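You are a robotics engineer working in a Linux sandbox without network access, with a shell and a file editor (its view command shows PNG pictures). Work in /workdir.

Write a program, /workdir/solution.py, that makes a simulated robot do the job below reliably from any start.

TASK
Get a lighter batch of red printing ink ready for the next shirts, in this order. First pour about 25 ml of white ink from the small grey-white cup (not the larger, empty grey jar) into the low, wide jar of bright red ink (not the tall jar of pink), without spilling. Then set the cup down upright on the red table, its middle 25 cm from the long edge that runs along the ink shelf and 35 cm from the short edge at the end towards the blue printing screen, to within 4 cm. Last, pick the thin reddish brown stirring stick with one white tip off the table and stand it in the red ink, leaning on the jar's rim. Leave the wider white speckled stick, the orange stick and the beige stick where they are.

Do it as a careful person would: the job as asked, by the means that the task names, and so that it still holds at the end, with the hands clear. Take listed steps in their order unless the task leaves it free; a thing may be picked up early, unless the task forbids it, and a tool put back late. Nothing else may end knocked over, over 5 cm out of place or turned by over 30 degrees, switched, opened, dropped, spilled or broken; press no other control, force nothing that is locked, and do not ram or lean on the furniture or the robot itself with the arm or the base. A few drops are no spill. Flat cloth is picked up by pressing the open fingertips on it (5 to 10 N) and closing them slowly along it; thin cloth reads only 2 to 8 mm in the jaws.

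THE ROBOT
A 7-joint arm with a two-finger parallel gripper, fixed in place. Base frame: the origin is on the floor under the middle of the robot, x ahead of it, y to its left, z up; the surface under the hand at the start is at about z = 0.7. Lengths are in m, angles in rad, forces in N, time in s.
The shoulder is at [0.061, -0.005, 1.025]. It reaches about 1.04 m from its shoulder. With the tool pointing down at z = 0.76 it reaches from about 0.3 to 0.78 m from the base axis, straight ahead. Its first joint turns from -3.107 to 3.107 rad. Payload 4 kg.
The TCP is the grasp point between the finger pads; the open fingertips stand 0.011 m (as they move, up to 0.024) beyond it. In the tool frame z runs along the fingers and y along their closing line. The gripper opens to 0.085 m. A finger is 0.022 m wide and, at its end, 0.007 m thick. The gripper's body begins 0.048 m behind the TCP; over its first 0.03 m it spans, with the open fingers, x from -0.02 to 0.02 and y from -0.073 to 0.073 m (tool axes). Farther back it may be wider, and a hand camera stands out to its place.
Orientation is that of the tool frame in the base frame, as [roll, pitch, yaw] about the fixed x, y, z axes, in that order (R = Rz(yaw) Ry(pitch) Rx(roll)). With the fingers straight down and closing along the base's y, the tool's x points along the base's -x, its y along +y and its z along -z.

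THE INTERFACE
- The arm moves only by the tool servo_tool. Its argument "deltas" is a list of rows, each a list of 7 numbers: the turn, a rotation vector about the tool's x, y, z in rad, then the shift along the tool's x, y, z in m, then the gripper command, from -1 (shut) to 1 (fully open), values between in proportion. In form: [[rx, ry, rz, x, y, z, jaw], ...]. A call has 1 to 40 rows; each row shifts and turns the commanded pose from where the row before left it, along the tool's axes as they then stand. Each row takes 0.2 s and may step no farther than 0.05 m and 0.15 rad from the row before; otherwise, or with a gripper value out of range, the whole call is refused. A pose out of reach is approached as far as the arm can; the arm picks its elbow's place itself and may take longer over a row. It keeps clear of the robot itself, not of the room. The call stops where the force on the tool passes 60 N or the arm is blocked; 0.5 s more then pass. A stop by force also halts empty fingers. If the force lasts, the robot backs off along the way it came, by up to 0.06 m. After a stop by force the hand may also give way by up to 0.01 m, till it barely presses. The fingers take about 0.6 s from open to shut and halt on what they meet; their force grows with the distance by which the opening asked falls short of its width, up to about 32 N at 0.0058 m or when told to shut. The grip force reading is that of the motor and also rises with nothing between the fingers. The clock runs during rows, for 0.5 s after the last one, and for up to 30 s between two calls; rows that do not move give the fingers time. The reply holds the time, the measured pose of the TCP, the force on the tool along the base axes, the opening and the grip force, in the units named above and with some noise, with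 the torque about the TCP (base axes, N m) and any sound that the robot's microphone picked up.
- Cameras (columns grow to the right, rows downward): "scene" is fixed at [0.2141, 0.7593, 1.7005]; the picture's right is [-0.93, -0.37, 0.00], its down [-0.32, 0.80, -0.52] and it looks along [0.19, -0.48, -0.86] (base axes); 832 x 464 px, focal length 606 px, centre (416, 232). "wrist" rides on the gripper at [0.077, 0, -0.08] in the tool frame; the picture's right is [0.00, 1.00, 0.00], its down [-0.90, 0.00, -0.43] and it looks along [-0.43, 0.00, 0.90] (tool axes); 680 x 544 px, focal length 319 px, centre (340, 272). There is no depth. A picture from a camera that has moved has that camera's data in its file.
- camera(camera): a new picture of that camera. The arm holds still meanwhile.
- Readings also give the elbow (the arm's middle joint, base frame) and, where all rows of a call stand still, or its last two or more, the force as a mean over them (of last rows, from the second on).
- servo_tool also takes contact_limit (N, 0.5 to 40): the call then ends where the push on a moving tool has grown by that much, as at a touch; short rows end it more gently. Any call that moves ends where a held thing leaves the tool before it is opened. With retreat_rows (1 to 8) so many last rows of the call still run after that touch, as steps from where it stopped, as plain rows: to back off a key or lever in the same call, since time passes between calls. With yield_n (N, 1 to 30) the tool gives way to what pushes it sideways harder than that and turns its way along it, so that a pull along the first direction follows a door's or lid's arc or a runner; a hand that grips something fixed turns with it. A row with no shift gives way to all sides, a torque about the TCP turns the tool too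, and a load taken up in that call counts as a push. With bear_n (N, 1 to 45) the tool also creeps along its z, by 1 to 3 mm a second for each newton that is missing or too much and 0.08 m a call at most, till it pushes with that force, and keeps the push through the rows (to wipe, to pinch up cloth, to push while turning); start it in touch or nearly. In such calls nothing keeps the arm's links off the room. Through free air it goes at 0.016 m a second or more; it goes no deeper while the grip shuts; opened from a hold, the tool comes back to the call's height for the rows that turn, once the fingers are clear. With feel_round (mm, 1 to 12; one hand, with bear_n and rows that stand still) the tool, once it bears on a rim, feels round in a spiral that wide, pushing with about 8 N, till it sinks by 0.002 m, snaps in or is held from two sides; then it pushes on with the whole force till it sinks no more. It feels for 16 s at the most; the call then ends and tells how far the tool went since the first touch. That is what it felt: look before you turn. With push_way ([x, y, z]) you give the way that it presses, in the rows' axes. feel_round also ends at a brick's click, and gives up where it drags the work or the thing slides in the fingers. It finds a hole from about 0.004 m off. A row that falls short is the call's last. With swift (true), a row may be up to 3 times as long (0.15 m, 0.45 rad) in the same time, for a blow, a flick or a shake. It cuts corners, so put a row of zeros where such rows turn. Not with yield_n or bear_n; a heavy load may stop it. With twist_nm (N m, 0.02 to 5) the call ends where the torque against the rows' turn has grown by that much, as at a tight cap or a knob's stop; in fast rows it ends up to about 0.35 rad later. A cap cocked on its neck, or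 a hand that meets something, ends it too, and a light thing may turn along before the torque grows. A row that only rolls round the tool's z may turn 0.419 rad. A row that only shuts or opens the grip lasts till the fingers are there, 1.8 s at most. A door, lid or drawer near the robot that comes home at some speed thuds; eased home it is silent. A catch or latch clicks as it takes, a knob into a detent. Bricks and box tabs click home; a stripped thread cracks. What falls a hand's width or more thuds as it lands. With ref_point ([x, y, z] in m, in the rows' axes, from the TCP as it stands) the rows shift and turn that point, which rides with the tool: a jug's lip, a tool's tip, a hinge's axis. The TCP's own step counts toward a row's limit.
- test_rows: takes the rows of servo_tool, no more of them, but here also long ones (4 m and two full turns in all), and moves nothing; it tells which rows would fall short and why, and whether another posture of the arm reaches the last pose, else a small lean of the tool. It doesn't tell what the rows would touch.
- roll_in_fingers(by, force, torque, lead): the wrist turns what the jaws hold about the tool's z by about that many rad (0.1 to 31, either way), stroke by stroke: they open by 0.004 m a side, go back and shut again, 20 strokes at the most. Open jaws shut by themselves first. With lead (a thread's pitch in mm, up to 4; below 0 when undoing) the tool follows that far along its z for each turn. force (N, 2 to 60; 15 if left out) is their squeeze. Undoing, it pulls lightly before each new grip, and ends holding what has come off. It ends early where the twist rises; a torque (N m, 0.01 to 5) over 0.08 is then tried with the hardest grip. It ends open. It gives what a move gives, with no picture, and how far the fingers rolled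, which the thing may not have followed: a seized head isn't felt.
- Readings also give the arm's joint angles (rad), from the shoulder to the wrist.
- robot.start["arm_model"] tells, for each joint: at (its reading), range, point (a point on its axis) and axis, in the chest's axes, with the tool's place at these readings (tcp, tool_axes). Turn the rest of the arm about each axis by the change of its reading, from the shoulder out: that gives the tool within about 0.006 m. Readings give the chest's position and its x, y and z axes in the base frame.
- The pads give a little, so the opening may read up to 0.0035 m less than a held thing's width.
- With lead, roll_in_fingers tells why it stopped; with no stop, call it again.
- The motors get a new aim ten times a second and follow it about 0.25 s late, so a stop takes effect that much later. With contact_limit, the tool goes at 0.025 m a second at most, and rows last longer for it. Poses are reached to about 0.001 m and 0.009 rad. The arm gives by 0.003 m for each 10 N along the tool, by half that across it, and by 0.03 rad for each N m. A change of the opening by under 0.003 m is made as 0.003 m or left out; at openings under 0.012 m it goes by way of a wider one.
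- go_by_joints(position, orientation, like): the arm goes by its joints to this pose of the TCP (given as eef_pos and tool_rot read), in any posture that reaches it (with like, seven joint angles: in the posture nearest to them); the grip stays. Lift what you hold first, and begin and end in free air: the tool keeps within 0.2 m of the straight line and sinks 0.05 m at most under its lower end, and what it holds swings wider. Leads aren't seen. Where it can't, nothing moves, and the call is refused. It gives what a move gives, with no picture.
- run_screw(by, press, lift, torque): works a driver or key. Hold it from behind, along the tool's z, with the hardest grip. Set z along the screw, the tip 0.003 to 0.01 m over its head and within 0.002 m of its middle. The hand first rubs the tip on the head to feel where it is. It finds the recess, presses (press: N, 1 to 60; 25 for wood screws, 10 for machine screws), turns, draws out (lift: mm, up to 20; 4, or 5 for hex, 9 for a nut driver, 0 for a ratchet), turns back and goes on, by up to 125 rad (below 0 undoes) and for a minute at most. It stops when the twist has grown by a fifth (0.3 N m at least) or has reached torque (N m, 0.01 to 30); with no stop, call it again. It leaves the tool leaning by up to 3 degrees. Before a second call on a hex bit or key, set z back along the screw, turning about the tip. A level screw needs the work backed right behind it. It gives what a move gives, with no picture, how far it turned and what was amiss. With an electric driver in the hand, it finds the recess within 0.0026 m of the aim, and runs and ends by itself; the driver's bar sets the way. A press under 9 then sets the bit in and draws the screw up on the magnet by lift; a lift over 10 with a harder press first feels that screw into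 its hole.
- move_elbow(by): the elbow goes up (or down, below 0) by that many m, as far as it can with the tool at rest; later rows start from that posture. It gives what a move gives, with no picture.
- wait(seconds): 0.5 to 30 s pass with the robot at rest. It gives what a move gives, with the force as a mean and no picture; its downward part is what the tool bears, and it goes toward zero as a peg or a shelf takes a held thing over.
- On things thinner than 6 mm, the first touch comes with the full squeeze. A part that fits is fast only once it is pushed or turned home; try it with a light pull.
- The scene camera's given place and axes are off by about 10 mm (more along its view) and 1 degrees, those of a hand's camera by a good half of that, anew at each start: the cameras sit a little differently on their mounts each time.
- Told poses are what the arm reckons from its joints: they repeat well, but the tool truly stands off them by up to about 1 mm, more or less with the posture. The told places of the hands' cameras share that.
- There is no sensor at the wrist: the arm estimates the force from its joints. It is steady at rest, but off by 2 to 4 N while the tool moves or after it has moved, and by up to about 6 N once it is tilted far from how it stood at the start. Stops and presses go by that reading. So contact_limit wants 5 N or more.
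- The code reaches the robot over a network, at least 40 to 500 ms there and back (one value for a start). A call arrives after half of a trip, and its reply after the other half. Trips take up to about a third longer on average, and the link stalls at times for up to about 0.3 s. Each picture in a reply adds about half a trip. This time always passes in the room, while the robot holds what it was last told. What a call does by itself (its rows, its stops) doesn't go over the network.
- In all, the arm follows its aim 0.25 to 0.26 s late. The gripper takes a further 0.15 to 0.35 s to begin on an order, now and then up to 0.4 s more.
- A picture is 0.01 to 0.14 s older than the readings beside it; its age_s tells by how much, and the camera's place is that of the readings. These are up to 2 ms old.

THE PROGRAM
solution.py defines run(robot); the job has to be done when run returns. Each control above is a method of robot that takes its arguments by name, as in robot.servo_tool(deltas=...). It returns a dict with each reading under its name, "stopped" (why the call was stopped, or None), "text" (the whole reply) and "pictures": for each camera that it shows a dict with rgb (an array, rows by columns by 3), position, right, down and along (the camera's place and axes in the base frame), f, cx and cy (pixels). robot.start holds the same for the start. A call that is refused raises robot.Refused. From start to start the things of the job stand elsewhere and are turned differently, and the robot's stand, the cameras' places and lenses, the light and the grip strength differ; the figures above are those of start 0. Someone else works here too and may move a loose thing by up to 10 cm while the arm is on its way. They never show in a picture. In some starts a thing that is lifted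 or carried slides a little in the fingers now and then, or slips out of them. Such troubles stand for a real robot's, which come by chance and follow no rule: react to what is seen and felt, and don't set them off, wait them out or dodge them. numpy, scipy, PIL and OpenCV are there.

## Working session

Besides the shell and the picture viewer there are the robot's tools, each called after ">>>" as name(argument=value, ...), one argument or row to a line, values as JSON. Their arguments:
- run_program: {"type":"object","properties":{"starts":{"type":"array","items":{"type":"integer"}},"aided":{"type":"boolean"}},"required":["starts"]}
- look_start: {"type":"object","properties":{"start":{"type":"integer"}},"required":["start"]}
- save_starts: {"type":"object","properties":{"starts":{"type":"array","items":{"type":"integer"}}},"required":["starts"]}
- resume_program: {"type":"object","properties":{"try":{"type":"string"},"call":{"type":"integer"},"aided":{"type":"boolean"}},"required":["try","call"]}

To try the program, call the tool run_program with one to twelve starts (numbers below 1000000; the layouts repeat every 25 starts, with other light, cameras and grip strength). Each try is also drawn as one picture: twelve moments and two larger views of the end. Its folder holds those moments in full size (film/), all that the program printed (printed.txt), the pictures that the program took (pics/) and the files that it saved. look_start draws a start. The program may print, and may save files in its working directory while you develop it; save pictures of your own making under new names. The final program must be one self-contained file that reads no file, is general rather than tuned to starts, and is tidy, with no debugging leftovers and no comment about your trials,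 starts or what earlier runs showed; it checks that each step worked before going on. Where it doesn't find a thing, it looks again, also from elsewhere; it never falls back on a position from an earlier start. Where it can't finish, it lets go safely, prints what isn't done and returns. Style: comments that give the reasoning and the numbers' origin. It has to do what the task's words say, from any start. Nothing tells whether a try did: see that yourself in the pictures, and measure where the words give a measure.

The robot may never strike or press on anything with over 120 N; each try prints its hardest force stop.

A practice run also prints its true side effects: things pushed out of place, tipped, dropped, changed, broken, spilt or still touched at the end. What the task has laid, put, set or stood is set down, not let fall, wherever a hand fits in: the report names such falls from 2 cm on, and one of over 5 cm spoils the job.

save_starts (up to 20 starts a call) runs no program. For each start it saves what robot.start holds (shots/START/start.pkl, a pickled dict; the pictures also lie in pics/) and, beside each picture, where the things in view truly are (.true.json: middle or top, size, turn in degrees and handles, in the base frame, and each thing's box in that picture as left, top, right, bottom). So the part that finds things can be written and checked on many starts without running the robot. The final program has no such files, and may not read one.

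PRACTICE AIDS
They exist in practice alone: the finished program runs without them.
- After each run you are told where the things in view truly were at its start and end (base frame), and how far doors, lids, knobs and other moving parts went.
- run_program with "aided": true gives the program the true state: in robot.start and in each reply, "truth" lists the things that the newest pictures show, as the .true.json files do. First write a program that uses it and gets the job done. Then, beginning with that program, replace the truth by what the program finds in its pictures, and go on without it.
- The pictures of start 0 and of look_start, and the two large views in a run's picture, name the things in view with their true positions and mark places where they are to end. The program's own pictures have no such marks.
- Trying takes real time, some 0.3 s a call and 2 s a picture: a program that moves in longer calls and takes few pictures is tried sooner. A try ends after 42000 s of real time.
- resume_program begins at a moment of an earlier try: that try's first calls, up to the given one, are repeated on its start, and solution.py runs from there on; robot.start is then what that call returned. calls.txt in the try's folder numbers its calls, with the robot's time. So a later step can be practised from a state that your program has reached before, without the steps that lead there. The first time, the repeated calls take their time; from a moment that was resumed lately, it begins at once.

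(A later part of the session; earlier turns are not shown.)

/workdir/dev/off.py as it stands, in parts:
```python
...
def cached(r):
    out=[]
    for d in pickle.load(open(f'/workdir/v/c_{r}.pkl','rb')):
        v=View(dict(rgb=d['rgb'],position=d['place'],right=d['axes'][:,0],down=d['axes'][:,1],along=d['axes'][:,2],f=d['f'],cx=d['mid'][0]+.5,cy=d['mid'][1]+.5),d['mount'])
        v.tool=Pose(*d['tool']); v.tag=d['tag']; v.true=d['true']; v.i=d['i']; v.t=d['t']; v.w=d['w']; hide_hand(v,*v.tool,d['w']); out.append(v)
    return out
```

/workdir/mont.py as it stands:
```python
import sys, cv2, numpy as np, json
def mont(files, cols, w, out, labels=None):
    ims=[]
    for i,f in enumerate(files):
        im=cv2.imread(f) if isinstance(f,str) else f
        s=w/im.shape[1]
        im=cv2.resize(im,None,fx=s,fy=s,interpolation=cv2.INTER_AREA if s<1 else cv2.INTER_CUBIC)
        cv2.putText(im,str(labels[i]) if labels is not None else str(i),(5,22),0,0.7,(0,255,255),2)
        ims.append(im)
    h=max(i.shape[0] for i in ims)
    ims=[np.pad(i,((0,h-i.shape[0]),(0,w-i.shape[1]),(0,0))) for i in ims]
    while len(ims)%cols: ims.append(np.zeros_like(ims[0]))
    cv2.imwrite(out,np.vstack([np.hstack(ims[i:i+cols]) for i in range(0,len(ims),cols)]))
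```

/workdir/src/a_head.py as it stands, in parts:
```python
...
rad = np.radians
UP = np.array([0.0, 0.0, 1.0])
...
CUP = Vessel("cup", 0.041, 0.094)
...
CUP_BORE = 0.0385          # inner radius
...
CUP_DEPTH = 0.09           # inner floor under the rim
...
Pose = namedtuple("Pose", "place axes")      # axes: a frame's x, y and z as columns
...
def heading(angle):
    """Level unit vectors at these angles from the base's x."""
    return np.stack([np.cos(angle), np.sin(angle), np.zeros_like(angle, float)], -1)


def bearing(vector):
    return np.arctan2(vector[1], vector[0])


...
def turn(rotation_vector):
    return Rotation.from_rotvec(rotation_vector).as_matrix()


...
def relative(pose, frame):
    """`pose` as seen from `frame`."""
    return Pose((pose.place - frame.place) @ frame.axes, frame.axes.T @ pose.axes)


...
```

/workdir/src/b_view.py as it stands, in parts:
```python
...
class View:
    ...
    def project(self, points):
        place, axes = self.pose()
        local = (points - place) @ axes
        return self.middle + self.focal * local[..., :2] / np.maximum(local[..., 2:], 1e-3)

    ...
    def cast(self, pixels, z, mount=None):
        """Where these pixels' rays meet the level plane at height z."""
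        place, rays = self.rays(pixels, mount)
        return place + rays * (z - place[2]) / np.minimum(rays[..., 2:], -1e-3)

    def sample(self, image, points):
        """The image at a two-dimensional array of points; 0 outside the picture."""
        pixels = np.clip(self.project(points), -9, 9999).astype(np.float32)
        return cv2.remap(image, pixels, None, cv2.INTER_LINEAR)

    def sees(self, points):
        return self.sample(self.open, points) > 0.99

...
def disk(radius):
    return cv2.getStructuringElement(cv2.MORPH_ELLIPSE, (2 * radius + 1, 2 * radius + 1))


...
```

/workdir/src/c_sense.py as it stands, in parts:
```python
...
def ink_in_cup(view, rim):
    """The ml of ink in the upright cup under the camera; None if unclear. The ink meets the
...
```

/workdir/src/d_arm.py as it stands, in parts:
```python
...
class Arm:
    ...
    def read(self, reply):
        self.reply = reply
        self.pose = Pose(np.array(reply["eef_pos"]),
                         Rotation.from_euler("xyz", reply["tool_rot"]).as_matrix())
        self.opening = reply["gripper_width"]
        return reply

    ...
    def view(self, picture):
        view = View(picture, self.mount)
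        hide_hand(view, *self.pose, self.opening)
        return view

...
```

```bash
cd /workdir && cat > dev/axis.py <<'E'
import copy
def seen_from(view, frame):
    other = copy.copy(view)
    other.told_place, other.told_axes = relative(Pose(view.told_place, view.told_axes), frame)
    return other

def across(view, image, middles, radius, outward):
    """How much the image rises across circles round these middles, going outward."""
    rings = middles[:, None] + radius * outward
    return view.sample(image, rings + 0.0006 * outward) - view.sample(image, rings - 0.0006 * outward)

def fit_circle(view, image, middle, radius, outward, width):
    points = middle + (radius + np.linspace(-width, width, 31))[:, None] * outward[:, None]
    rise = ndimage.gaussian_filter1d(view.sample(image, points), 3, axis=1, order=1)
    if rise.ndim == 3: rise = np.linalg.norm(rise, axis=-1)
    pixels = view.project(points[np.arange(len(points)), rise.argmax(1)])
    def misses(c):
        return np.linalg.norm((view.cast(pixels, c[2]) - c)[:, :2], axis=1) - radius
    middle = least_squares(misses, middle, loss="cauchy", f_scale=0.0002, x_scale=0.001).x
    return middle, np.mean(abs(misses(middle)) < 0.0004)

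def held_rim2(view, lip=None):
    image = np.log(cv2.GaussianBlur(view.rgb, (0, 0), 0.7) + 30)
    outward = heading(rad(np.arange(0, 360, 3.0)))
    keep = view.sees(CUP.radius * outward[None])[0]
    if lip is not None: keep &= outward @ heading(lip) < np.cos(rad(LIPX))
    outward = outward[keep]
    middles = np.mgrid[-10:11, -2:3, -16:5].reshape(3, -1).T * 0.001
    outer, inner = (np.tanh(np.linalg.norm(across(view, image, middles, r, outward), axis=-1) / 0.2).mean(1) for r in (CUP.radius, CUP_BORE))
    k = (outer + inner).argmax()
    m, good = fit_circle(view, view.rgb, middles[k], CUP.radius, outward, 0.0012)
    return m, good, outer[k], inner[k]
LIPX=40
def arc(view, rim, depth, back, sign, half=60):
    image = cv2.GaussianBlur(view.rgb.mean(-1), (0, 0), 0.8)
    outward = heading(back + rad(np.arange(-half, half+1, 2.0)))
    middles = rim + np.linspace(-0.1, 0.25, 176)[:, None] * [depth, 0, 0] - depth * UP
    rise = sign * across(view, image, middles, CUP_BORE, outward)
    k = np.median(rise,axis=1).argmax()
    return np.median(rise[k]), np.arctan2(middles[k, 0] - rim[0], depth)
def ink2(view, rim):
    outward = heading(rad(np.arange(0, 360, 4.0)))
    image = np.log(cv2.morphologyEx(cv2.GaussianBlur(view.rgb.mean(-1), (0, 0), 0.7), cv2.MORPH_OPEN, disk(OPEN)) + 20)
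    middles = (np.mgrid[-16:17, -6:7, -170:-40:2] * 0.0005).reshape(3, -1).T[::1] + rim
    best=(-1,None)
    for part in np.array_split(middles,2):
        sc = np.tanh(across(view, image, part, CUP_BORE, outward) / 0.1).mean(1)
        if sc.max()>best[0]: best=(sc.max(),part[sc.argmax()])
    middle, good = fit_circle(view, image, best[1], CUP_BORE, outward, 0.0015)
    return 1e6 * np.pi * CUP_BORE ** 2 * (CUP_DEPTH - rim[2] + middle[2]), good, middle
OPEN=2
E
cat > t43.py <<'E'
exec(open('dev/off.py').read()); exec(open('dev/axis.py').read())
for r in sys.argv[1:]:
    V=cached(r); fills=[]; print(r); hold=None
    for v in V:
        t=v.true; t0=time.process_time()
        if hold is None:
            way=bearing(v.tool.axes[:,1])+np.pi/2
            hold=relative(v.tool,Pose(v.tool.place+0.021*UP,turn(way*UP)))
        ax=v.tool.axes@hold.axes.T; cup=Pose(v.tool.place-ax@hold.place,ax); tilt=np.degrees(np.arccos(min(1,ax[2,2])))
        if 'check_cup' in v.tag:
            if '_run_code' in v.tag: continue
            m,good,o,i=held_rim2(seen_from(v,cup)); rim=cup.place+ax@m
            hold=relative(v.tool,Pose(rim,ax))
            f=ink_in_cup(v,rim); g,gg,mid=ink2(seen_from(v,cup),m); fills.append(g); fill=np.median(fills)
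            print('  up',np.round(hold.place*1e3,1),f'{good:.2f} {o:.2f} {i:.2f}',f and round(f,1),f'{g:.1f} {gg:.2f}',np.round(np.degrees((mid-m)[:2]/(m-mid)[2]),1),t and t['tilt'])
        else:
            d=CUP_DEPTH-fill*1e-6/np.pi/CUP_BORE**2; tot=0
            for it in range(3):
                back=bearing(UP@cup.axes); w=seen_from(v,cup); m,good,o,i=held_rim2(w,back+np.pi if tilt>45 else None)
                a=arc(w,m,d,back,-1); b=arc(w,m,CUP_DEPTH,back,1); best=max(a,b); tot+=best[1]
                cup=Pose(cup.place+cup.axes@m,cup.axes@turn([0,-best[1],0]))
            print(f'   {v.i} cmd {tilt:.1f} est {np.degrees(np.arccos(cup.axes[2,2])):.1f} true {t and t["tilt"]} hold {np.round(relative(v.tool,cup).place*1e3,1)} {good:.2f} {o:.2f} {i:.2f} film {a[0]:.0f} floor {b[0]:.0f} last {np.degrees(best[1]):.1f}')
E
python3 t43.py 018_start1 018_start3 018_start9 017_start6 > v/1.txt & python3 t43.py 018_start5 018_start6 018_start8 016_start0 > v/2.txt; wait; cat v/1.txt v/2.txt
```

```text
018_start1
  up [ -0.6   0.3 -20.5] 1.00 0.98 0.90 155.1 154.4 0.61 [0.1 0.8] 0
  up [  0.3  -0.3 -20.6] 0.96 0.96 0.92 155.9 153.6 0.62 [0.3 0.2] 0
  up [ -0.1  -0.1 -20.6] 1.00 0.96 0.91 155.7 153.5 0.66 [0.1 0.1] 0
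  up [  0.8   0.1 -20.3] 1.00 0.96 0.88 155.4 153.8 0.59 [0.4 0.3] 0
  up [  0.3   0.6 -19.5] 0.98 0.96 0.83 156.7 156.1 0.71 [-0.6 -0. ] 0
   27 cmd 40.3 est 40.7 true 40 hold [  0.5   0.8 -20. ] 0.88 0.96 0.73 film -1 floor 12 last 0.0
   28 cmd 77.0 est 73.1 true 72 hold [  0.6   0.5 -18.4] 1.00 1.00 0.55 film -0 floor 13 last 0.1
   29 cmd 77.0 est 73.3 true 72 hold [  0.5   0.4 -18.1] 1.00 1.00 0.56 film -0 floor 14 last -0.1
   30 cmd 77.0 est 73.3 true 72 hold [  0.4   0.6 -18.2] 1.00 1.00 0.58 film -0 floor 13 last 0.2
   31 cmd 77.0 est 73.1 true 72 hold [  0.3   0.5 -18. ] 1.00 1.00 0.58 film -0 floor 13 last 0.5
   32 cmd 77.0 est 73.3 true 72 hold [  0.5   0.5 -18.2] 1.00 1.00 0.57 film -0 floor 13 last 0.0
   33 cmd 77.0 est 73.3 true 72 hold [  0.5   0.6 -18.3] 1.00 1.00 0.59 film -0 floor 15 last 0.1
018_start3
  up [  1.3   0.7 -21.7] 1.00 0.72 0.74 146.8 145.2 0.51 [ 1.1 -0.4] 0
  up [  0.9   1.1 -22. ] 0.95 0.85 0.72 135.1 132.9 0.80 [ 0.2 -0. ] 0
  up [ -1.5   1.3 -21.2] 0.95 0.97 0.84 147.9 136.2 0.71 [-0.5 -0.1] 1
   19 cmd 39.7 est 39.9 true 40 hold [ -1.2   1.5 -19.9] 0.96 0.99 0.93 film 14 floor 2 last -0.1
   20 cmd 80.5 est 81.3 true 81 hold [ -2.    1.  -18.8] 0.96 0.89 0.99 film 35 floor 10 last 0.1
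   21 cmd 80.5 est 81.3 true 81 hold [ -2.1   1.1 -18.7] 0.88 0.88 0.99 film 33 floor 7 last 0.2
   22 cmd 80.5 est 80.8 true 81 hold [ -1.9   0.8 -19.9] 0.92 0.88 1.00 film 34 floor 6 last 1.0
   23 cmd 80.5 est 81.4 true 81 hold [ -2.1   1.2 -18.3] 0.88 0.89 1.00 film 33 floor 6 last -0.2
   24 cmd 80.5 est 81.3 true 81 hold [ -2.    1.1 -18.8] 0.96 0.88 0.99 film 32 floor 5 last 0.3
   25 cmd 80.5 est 81.2 true 81 hold [ -1.9   1.  -19.2] 0.96 0.88 0.99 film 30 floor 4 last 0.3
   26 cmd 80.5 est 80.8 true 81 hold [ -1.6   0.7 -20. ] 0.96 0.89 1.00 film 29 floor 3 last 0.2
018_start9
  up [ -0.6   0.5 -20.3] 1.00 0.99 0.92 159.6 156.4 0.57 [0.1 1. ] 0
  up [ -0.3   0.5 -19.9] 0.98 0.93 0.91 160.5 157.5 0.56 [0.  0.8] 0
  up [ -1.    0.8 -20. ] 0.93 0.94 0.89 158.7 148.3 0.70 [-0.3  0.3] 0
   19 cmd 40.0 est 41.3 true 40 hold [ -0.6   0.9 -21. ] 0.96 0.99 0.91 film 20 floor 29 last 0.0
   20 cmd 73.5 est 72.8 true 73 hold [ -0.2  -0.2 -20.3] 1.00 0.98 0.58 film 23 floor 21 last -1.1
   21 cmd 73.6 est 72.7 true 73 hold [ -0.4  -0.1 -20.8] 1.00 0.98 0.61 film 21 floor 20 last -0.5
   22 cmd 73.6 est 72.8 true 73 hold [ -0.1  -0.  -21.1] 1.00 0.98 0.56 film 21 floor 17 last -1.0
   23 cmd 73.6 est 72.8 true 73 hold [ -0.4  -0.2 -20.5] 1.00 0.96 0.60 film 20 floor 17 last -0.1
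   24 cmd 73.6 est 72.3 true 73 hold [ -0.1   0.1 -22. ] 0.96 0.98 0.57 film 18 floor 14 last -0.5
017_start6
  up [ -0.   -0.4 -20.1] 1.00 1.00 0.94 127.8 128.3 0.57 [0.7 1. ] 0
  up [ -0.1   0.1 -19.9] 0.98 0.91 0.94 130.1 129.1 0.57 [0.7 1.1] 0
  up [  0.2   0.6 -19.8] 0.91 0.95 0.78 128.5 126.8 0.71 [-0.6  0.5] 0
   19 cmd 60.5 est 55.1 true 54 hold [  1.    0.9 -19.1] 1.00 0.99 0.92 film 7 floor 11 last -0.2
   20 cmd 62.5 est 57.3 true 57 hold [  0.8   0.9 -19.1] 0.93 0.96 0.89 film 7 floor 11 last 0.0
   21 cmd 64.4 est 59.3 true 58 hold [  0.1   0.9 -18.9] 1.00 0.97 0.89 film 8 floor 11 last 0.0
   22 cmd 66.2 est 60.6 true 60 hold [  1.1   0.6 -19.3] 1.00 0.93 0.87 film 7 floor 10 last 0.2
   23 cmd 68.3 est 63.0 true 62 hold [  1.    0.4 -18.8] 0.93 0.91 0.76 film 7 floor 12 last 0.1
   24 cmd 70.2 est 64.9 true 64 hold [  0.6   0.8 -19. ] 1.00 0.86 0.78 film 7 floor 12 last 0.0
   25 cmd 72.0 est 66.4 true 66 hold [  0.5   1.1 -19.2] 1.00 0.81 0.78 film 7 floor 12 last 0.3
   26 cmd 74.2 est 68.8 true 68 hold [  0.6   0.9 -19. ] 0.92 0.78 0.76 film 7 floor 12 last -0.1
   27 cmd 76.2 est 70.4 true 70 hold [  0.9   0.5 -19.3] 1.00 0.76 0.83 film 7 floor 14 last 0.2
018_start5
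  up [ -0.8  -0.8 -19.6] 1.00 1.00 0.82 159.4 157.7 0.61 [-0.9  0.4] 0
  up [ -0.9  -1.  -19.6] 1.00 1.00 0.77 160.1 158.5 0.63 [-1.   0.5] 0
  up [ -1.3  -0.3 -19.6] 0.93 0.94 0.93 159.7 158.3 0.67 [-0.3  1. ] 0
   19 cmd 40.0 est 41.8 true 40 hold [ -1.4  -0.3 -20.4] 0.96 0.98 0.87 film 13 floor 20 last -0.1
   20 cmd 77.8 est 79.1 true 78 hold [-9.9 -6.9 -0.5] 0.62 0.48 0.75 film 2 floor 5 last -0.6
   21 cmd 77.8 est 69.4 true 78 hold [ -4.9   4.3 -42.8] 0.58 0.61 0.96 film 9 floor 9 last 11.0
   22 cmd 77.8 est 82.3 true 78 hold [-11.3  -6.7  -2. ] 0.41 0.51 0.72 film 2 floor 3 last 0.1
   23 cmd 77.8 est 80.6 true 78 hold [ -5.   -1.9 -17.1] 0.46 0.63 0.84 film 11 floor 12 last -0.3
   24 cmd 77.8 est 81.3 true 78 hold [ -6.3  -2.9 -13.6] 0.50 0.60 0.85 film 6 floor 10 last -0.9
   25 cmd 77.8 est 78.1 true 78 hold [ -3.7   0.2 -21.7] 0.48 0.66 0.85 film 21 floor 12 last -0.3
   26 cmd 77.8 est 79.4 true 78 hold [ -4.5  -1.  -18.8] 0.58 0.63 0.85 film 15 floor 10 last 0.1
   27 cmd 77.8 est 76.2 true 78 hold [ -0.    0.2 -21. ] 0.87 0.88 0.78 film 22 floor 6 last -3.9
018_start6
  up [ -0.3  -0.  -20.3] 1.00 1.00 0.97 127.7 125.7 0.54 [0.6 1. ] 0
  up [ -0.1  -0.3 -20. ] 0.93 0.91 0.94 128.9 126.1 0.51 [0.6 1. ] 0
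  up [ -0.4  -0.3 -17.9] 0.98 0.97 0.69 130.0 129.1 0.70 [2.1 0.9] 1
   19 cmd 39.8 est 34.3 true 39 hold [ -2.1  -0.2 -16.5] 0.93 0.98 0.82 film 5 floor 1 last 0.3
   20 cmd 78.5 est 77.0 true 78 hold [  0.1   0.3 -18.8] 1.00 0.96 1.00 film 20 floor 9 last 0.1
   21 cmd 78.5 est 77.0 true 78 hold [ -0.    0.3 -18.6] 1.00 0.96 1.00 film 19 floor 8 last 0.0
   22 cmd 78.5 est 77.1 true 78 hold [ -0.    0.3 -18.6] 1.00 0.96 1.00 film 18 floor 7 last 0.1
   23 cmd 78.5 est 77.1 true 78 hold [ -0.1   0.4 -18.5] 1.00 0.96 1.00 film 20 floor 9 last 0.1
   24 cmd 78.5 est 77.1 true 78 hold [ -0.    0.3 -18.7] 1.00 0.96 1.00 film 19 floor 8 last 0.1
   25 cmd 78.5 est 77.0 true 78 hold [ -0.    0.3 -18.8] 1.00 0.96 1.00 film 18 floor 8 last 0.2
018_start8
  up [ -0.2  -0.3 -22.6] 1.00 1.00 0.86 151.6 149.9 0.64 [-0.5 -0.3] 0
  up [ -0.3  -0.5 -22. ] 0.98 0.96 0.86 151.3 151.1 0.72 [-0.6 -0.3] 0
  up [ -0.4  -1.1 -22.7] 0.95 0.95 0.76 150.0 150.2 0.64 [-0.2  0.6] 0
   19 cmd 39.6 est 39.3 true 38 hold [  0.6  -0.5 -21.4] 0.93 0.96 0.82 film 16 floor 22 last 0.1
   20 cmd 78.3 est 68.4 true 76 hold [ -3.4  -0.3 -19.4] 0.87 0.90 0.72 film 5 floor 3 last 1.5
   21 cmd 78.3 est 68.1 true 76 hold [ -5.2   2.9 -41. ] 0.45 0.63 0.94 film 19 floor 5 last 9.0
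   22 cmd 78.3 est 68.3 true 76 hold [ -6.1   4.2 -41.8] 0.64 0.58 0.91 film 13 floor 3 last 11.2
   23 cmd 78.3 est 75.4 true 76 hold [ -0.2  -0.4 -21.2] 0.91 0.92 0.67 film 21 floor 4 last -1.7
   24 cmd 78.3 est 69.4 true 76 hold [ -4.8   2.8 -38.3] 0.73 0.61 0.89 film 18 floor 3 last 9.2
016_start0
  up [ -0.    0.2 -20.7] 1.00 1.00 0.98 152.1 149.5 0.63 [0.3 0.6] 0
  up [  0.3   0.2 -20.3] 1.00 0.97 0.97 152.7 149.3 0.63 [0.4 0.6] 0
  up [ -0.7   0.  -20.6] 0.98 0.99 0.75 154.9 152.7 0.61 [-0.8  0.2] 1
   19 cmd 69.5 est 67.8 true 69 hold [ -0.1   0.  -20.6] 1.00 1.00 0.66 film 22 floor 23 last 0.2
   20 cmd 69.2 est 66.0 true 69 hold [  0.1  -0.4 -21.4] 1.00 1.00 0.63 film 23 floor 25 last 0.1
   21 cmd 71.4 est 68.0 true 71 hold [ -0.6  -0.2 -21.4] 1.00 1.00 0.67 film 22 floor 24 last 0.1
   22 cmd 72.0 est 71.0 true 72 hold [  0.3   0.1 -21.4] 1.00 1.00 0.68 film 26 floor 26 last -2.4
   23 cmd 72.6 est 69.3 true 73 hold [  0.1  -0.5 -21.5] 1.00 1.00 0.63 film 22 floor 26 last 0.1
   24 cmd 74.2 est 73.1 true 74 hold [  0.5  -0.1 -21.4] 0.95 0.99 0.70 film 26 floor 25 last -2.2
   25 cmd 74.4 est 71.3 true 74 hold [ -1.   -0.5 -21. ] 1.00 0.98 0.67 film 24 floor 29 last 1.9
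   26 cmd 76.5 est 75.2 true 76 hold [ -0.2   0.1 -21.2] 0.94 0.95 0.69 film 23 floor 17 last 0.1
   27 cmd 80.2 est 79.0 true 80 hold [  0.1  -0.3 -21.6] 1.00 0.94 0.68 film 23 floor 11 last -0.1
   28 cmd 80.2 est 79.0 true 80 hold [  0.2  -0.2 -21.8] 0.94 0.93 0.68 film 25 floor 8 last 0.1
   29 cmd 80.2 est 78.9 true 80 hold [ -0.6  -1.7 -17.5] 0.94 0.94 0.64 film 11 floor 5 last -2.1
   30 cmd 80.2 est 75.3 true 80 hold [ -0.5  -0.3 -21.1] 1.00 0.92 0.67 film 13 floor 4 last -0.1
   31 cmd 80.2 est 71.3 true 80 hold [ -1.4  -0.1 -21. ] 0.94 0.94 0.66 film 12 floor 2 last 0.5
```

```bash
cd /workdir && cat > t45.py <<'E'
exec(open('dev/off.py').read()); exec(open('dev/axis.py').read())
from mont import mont
ims=[];lab=[]
for r,f in [('018_start3',148),('018_start9',160),('017_start6',130),('018_start1',155.5)]:
    V=cached(r)
    for v in [v for v in V if 'check_cup' in v.tag and '_run_code' not in v.tag][-3:]:
        way=bearing(v.tool.axes[:,1])+np.pi/2; cup=Pose(v.tool.place+0.021*UP,turn(way*UP)); w=seen_from(v,cup)
        m,*_=held_rim2(w); g,gg,mid=ink2(w,m)
        d=CUP_DEPTH-f*1e-6/np.pi/CUP_BORE**2
        c=np.array([*m[:2],m[2]-d]); out=heading(rad(np.arange(0,360,0.25)))
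        p=w.sample(w.rgb,c+(CUP_BORE+np.linspace(0.006,-0.006,121))[:,None,None]*out)
        p=np.clip((p-30)*1.8,0,255).astype(np.uint8)[...,::-1].copy(); p[60,::20]=(0,0,255)
        ims.append(p); lab.append(f'{r} {g:.0f}')
mont(ims,1,1440,'v/a.png',lab)
E
python3 t45.py
```

```text
(no output)
```

View /workdir/v/a.png

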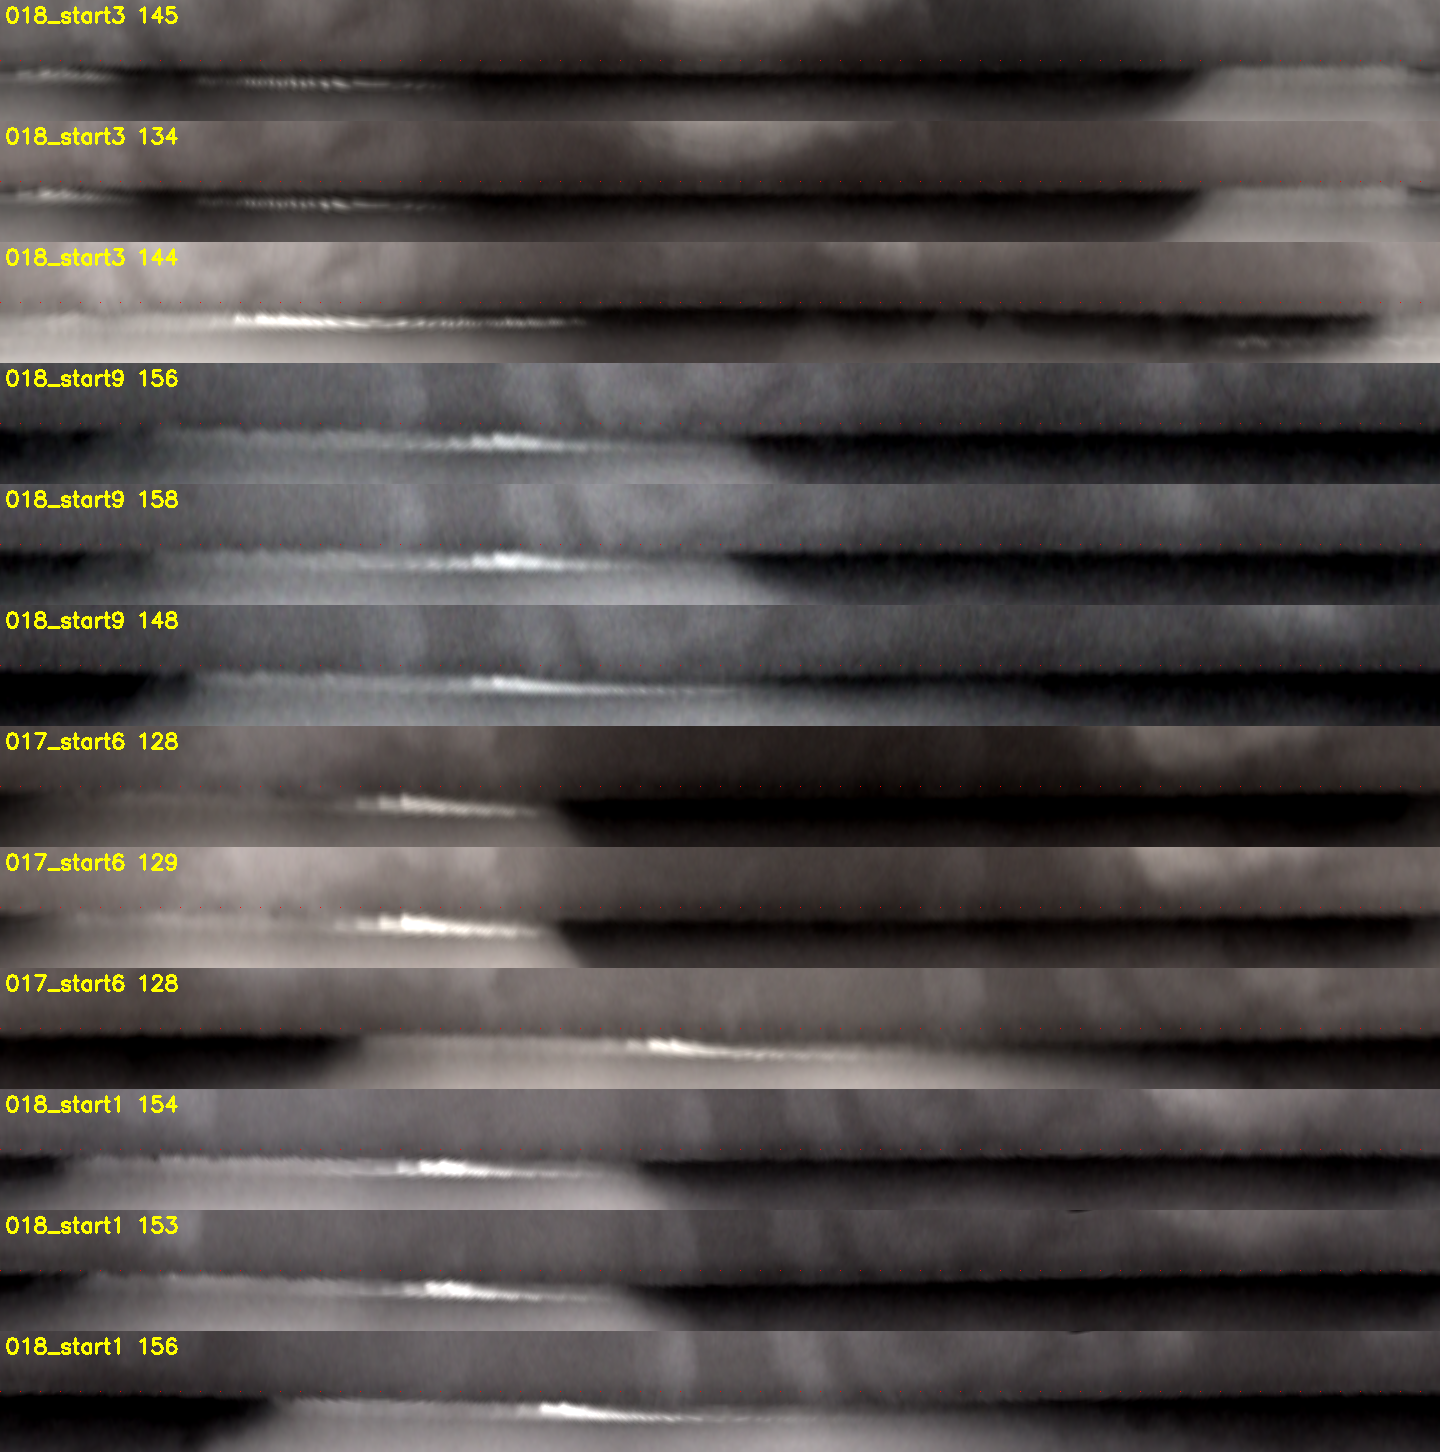

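```bash
cd /workdir && cat > t44.py <<'E'
exec(open('dev/off.py').read())
from mont import mont
ims=[];lab=[]
for r,ks in [('018_start5',(4,6)),('018_start8',(4,6)),('016_start0',(3,14)),('016_start1',(3,11)),('016_start26',(4,))]:
    V=cached(r)
    for k in ks:
        v=V[k]; ims.append(np.clip(v.rgb[190:544,140:540,::-1]*1.4,0,255).astype(np.uint8).copy()); lab.append(f"{r} {v.i}")
mont(ims,3,640,'v/a.png',lab)
E
python3 t44.py
```

```text
(no output)
```

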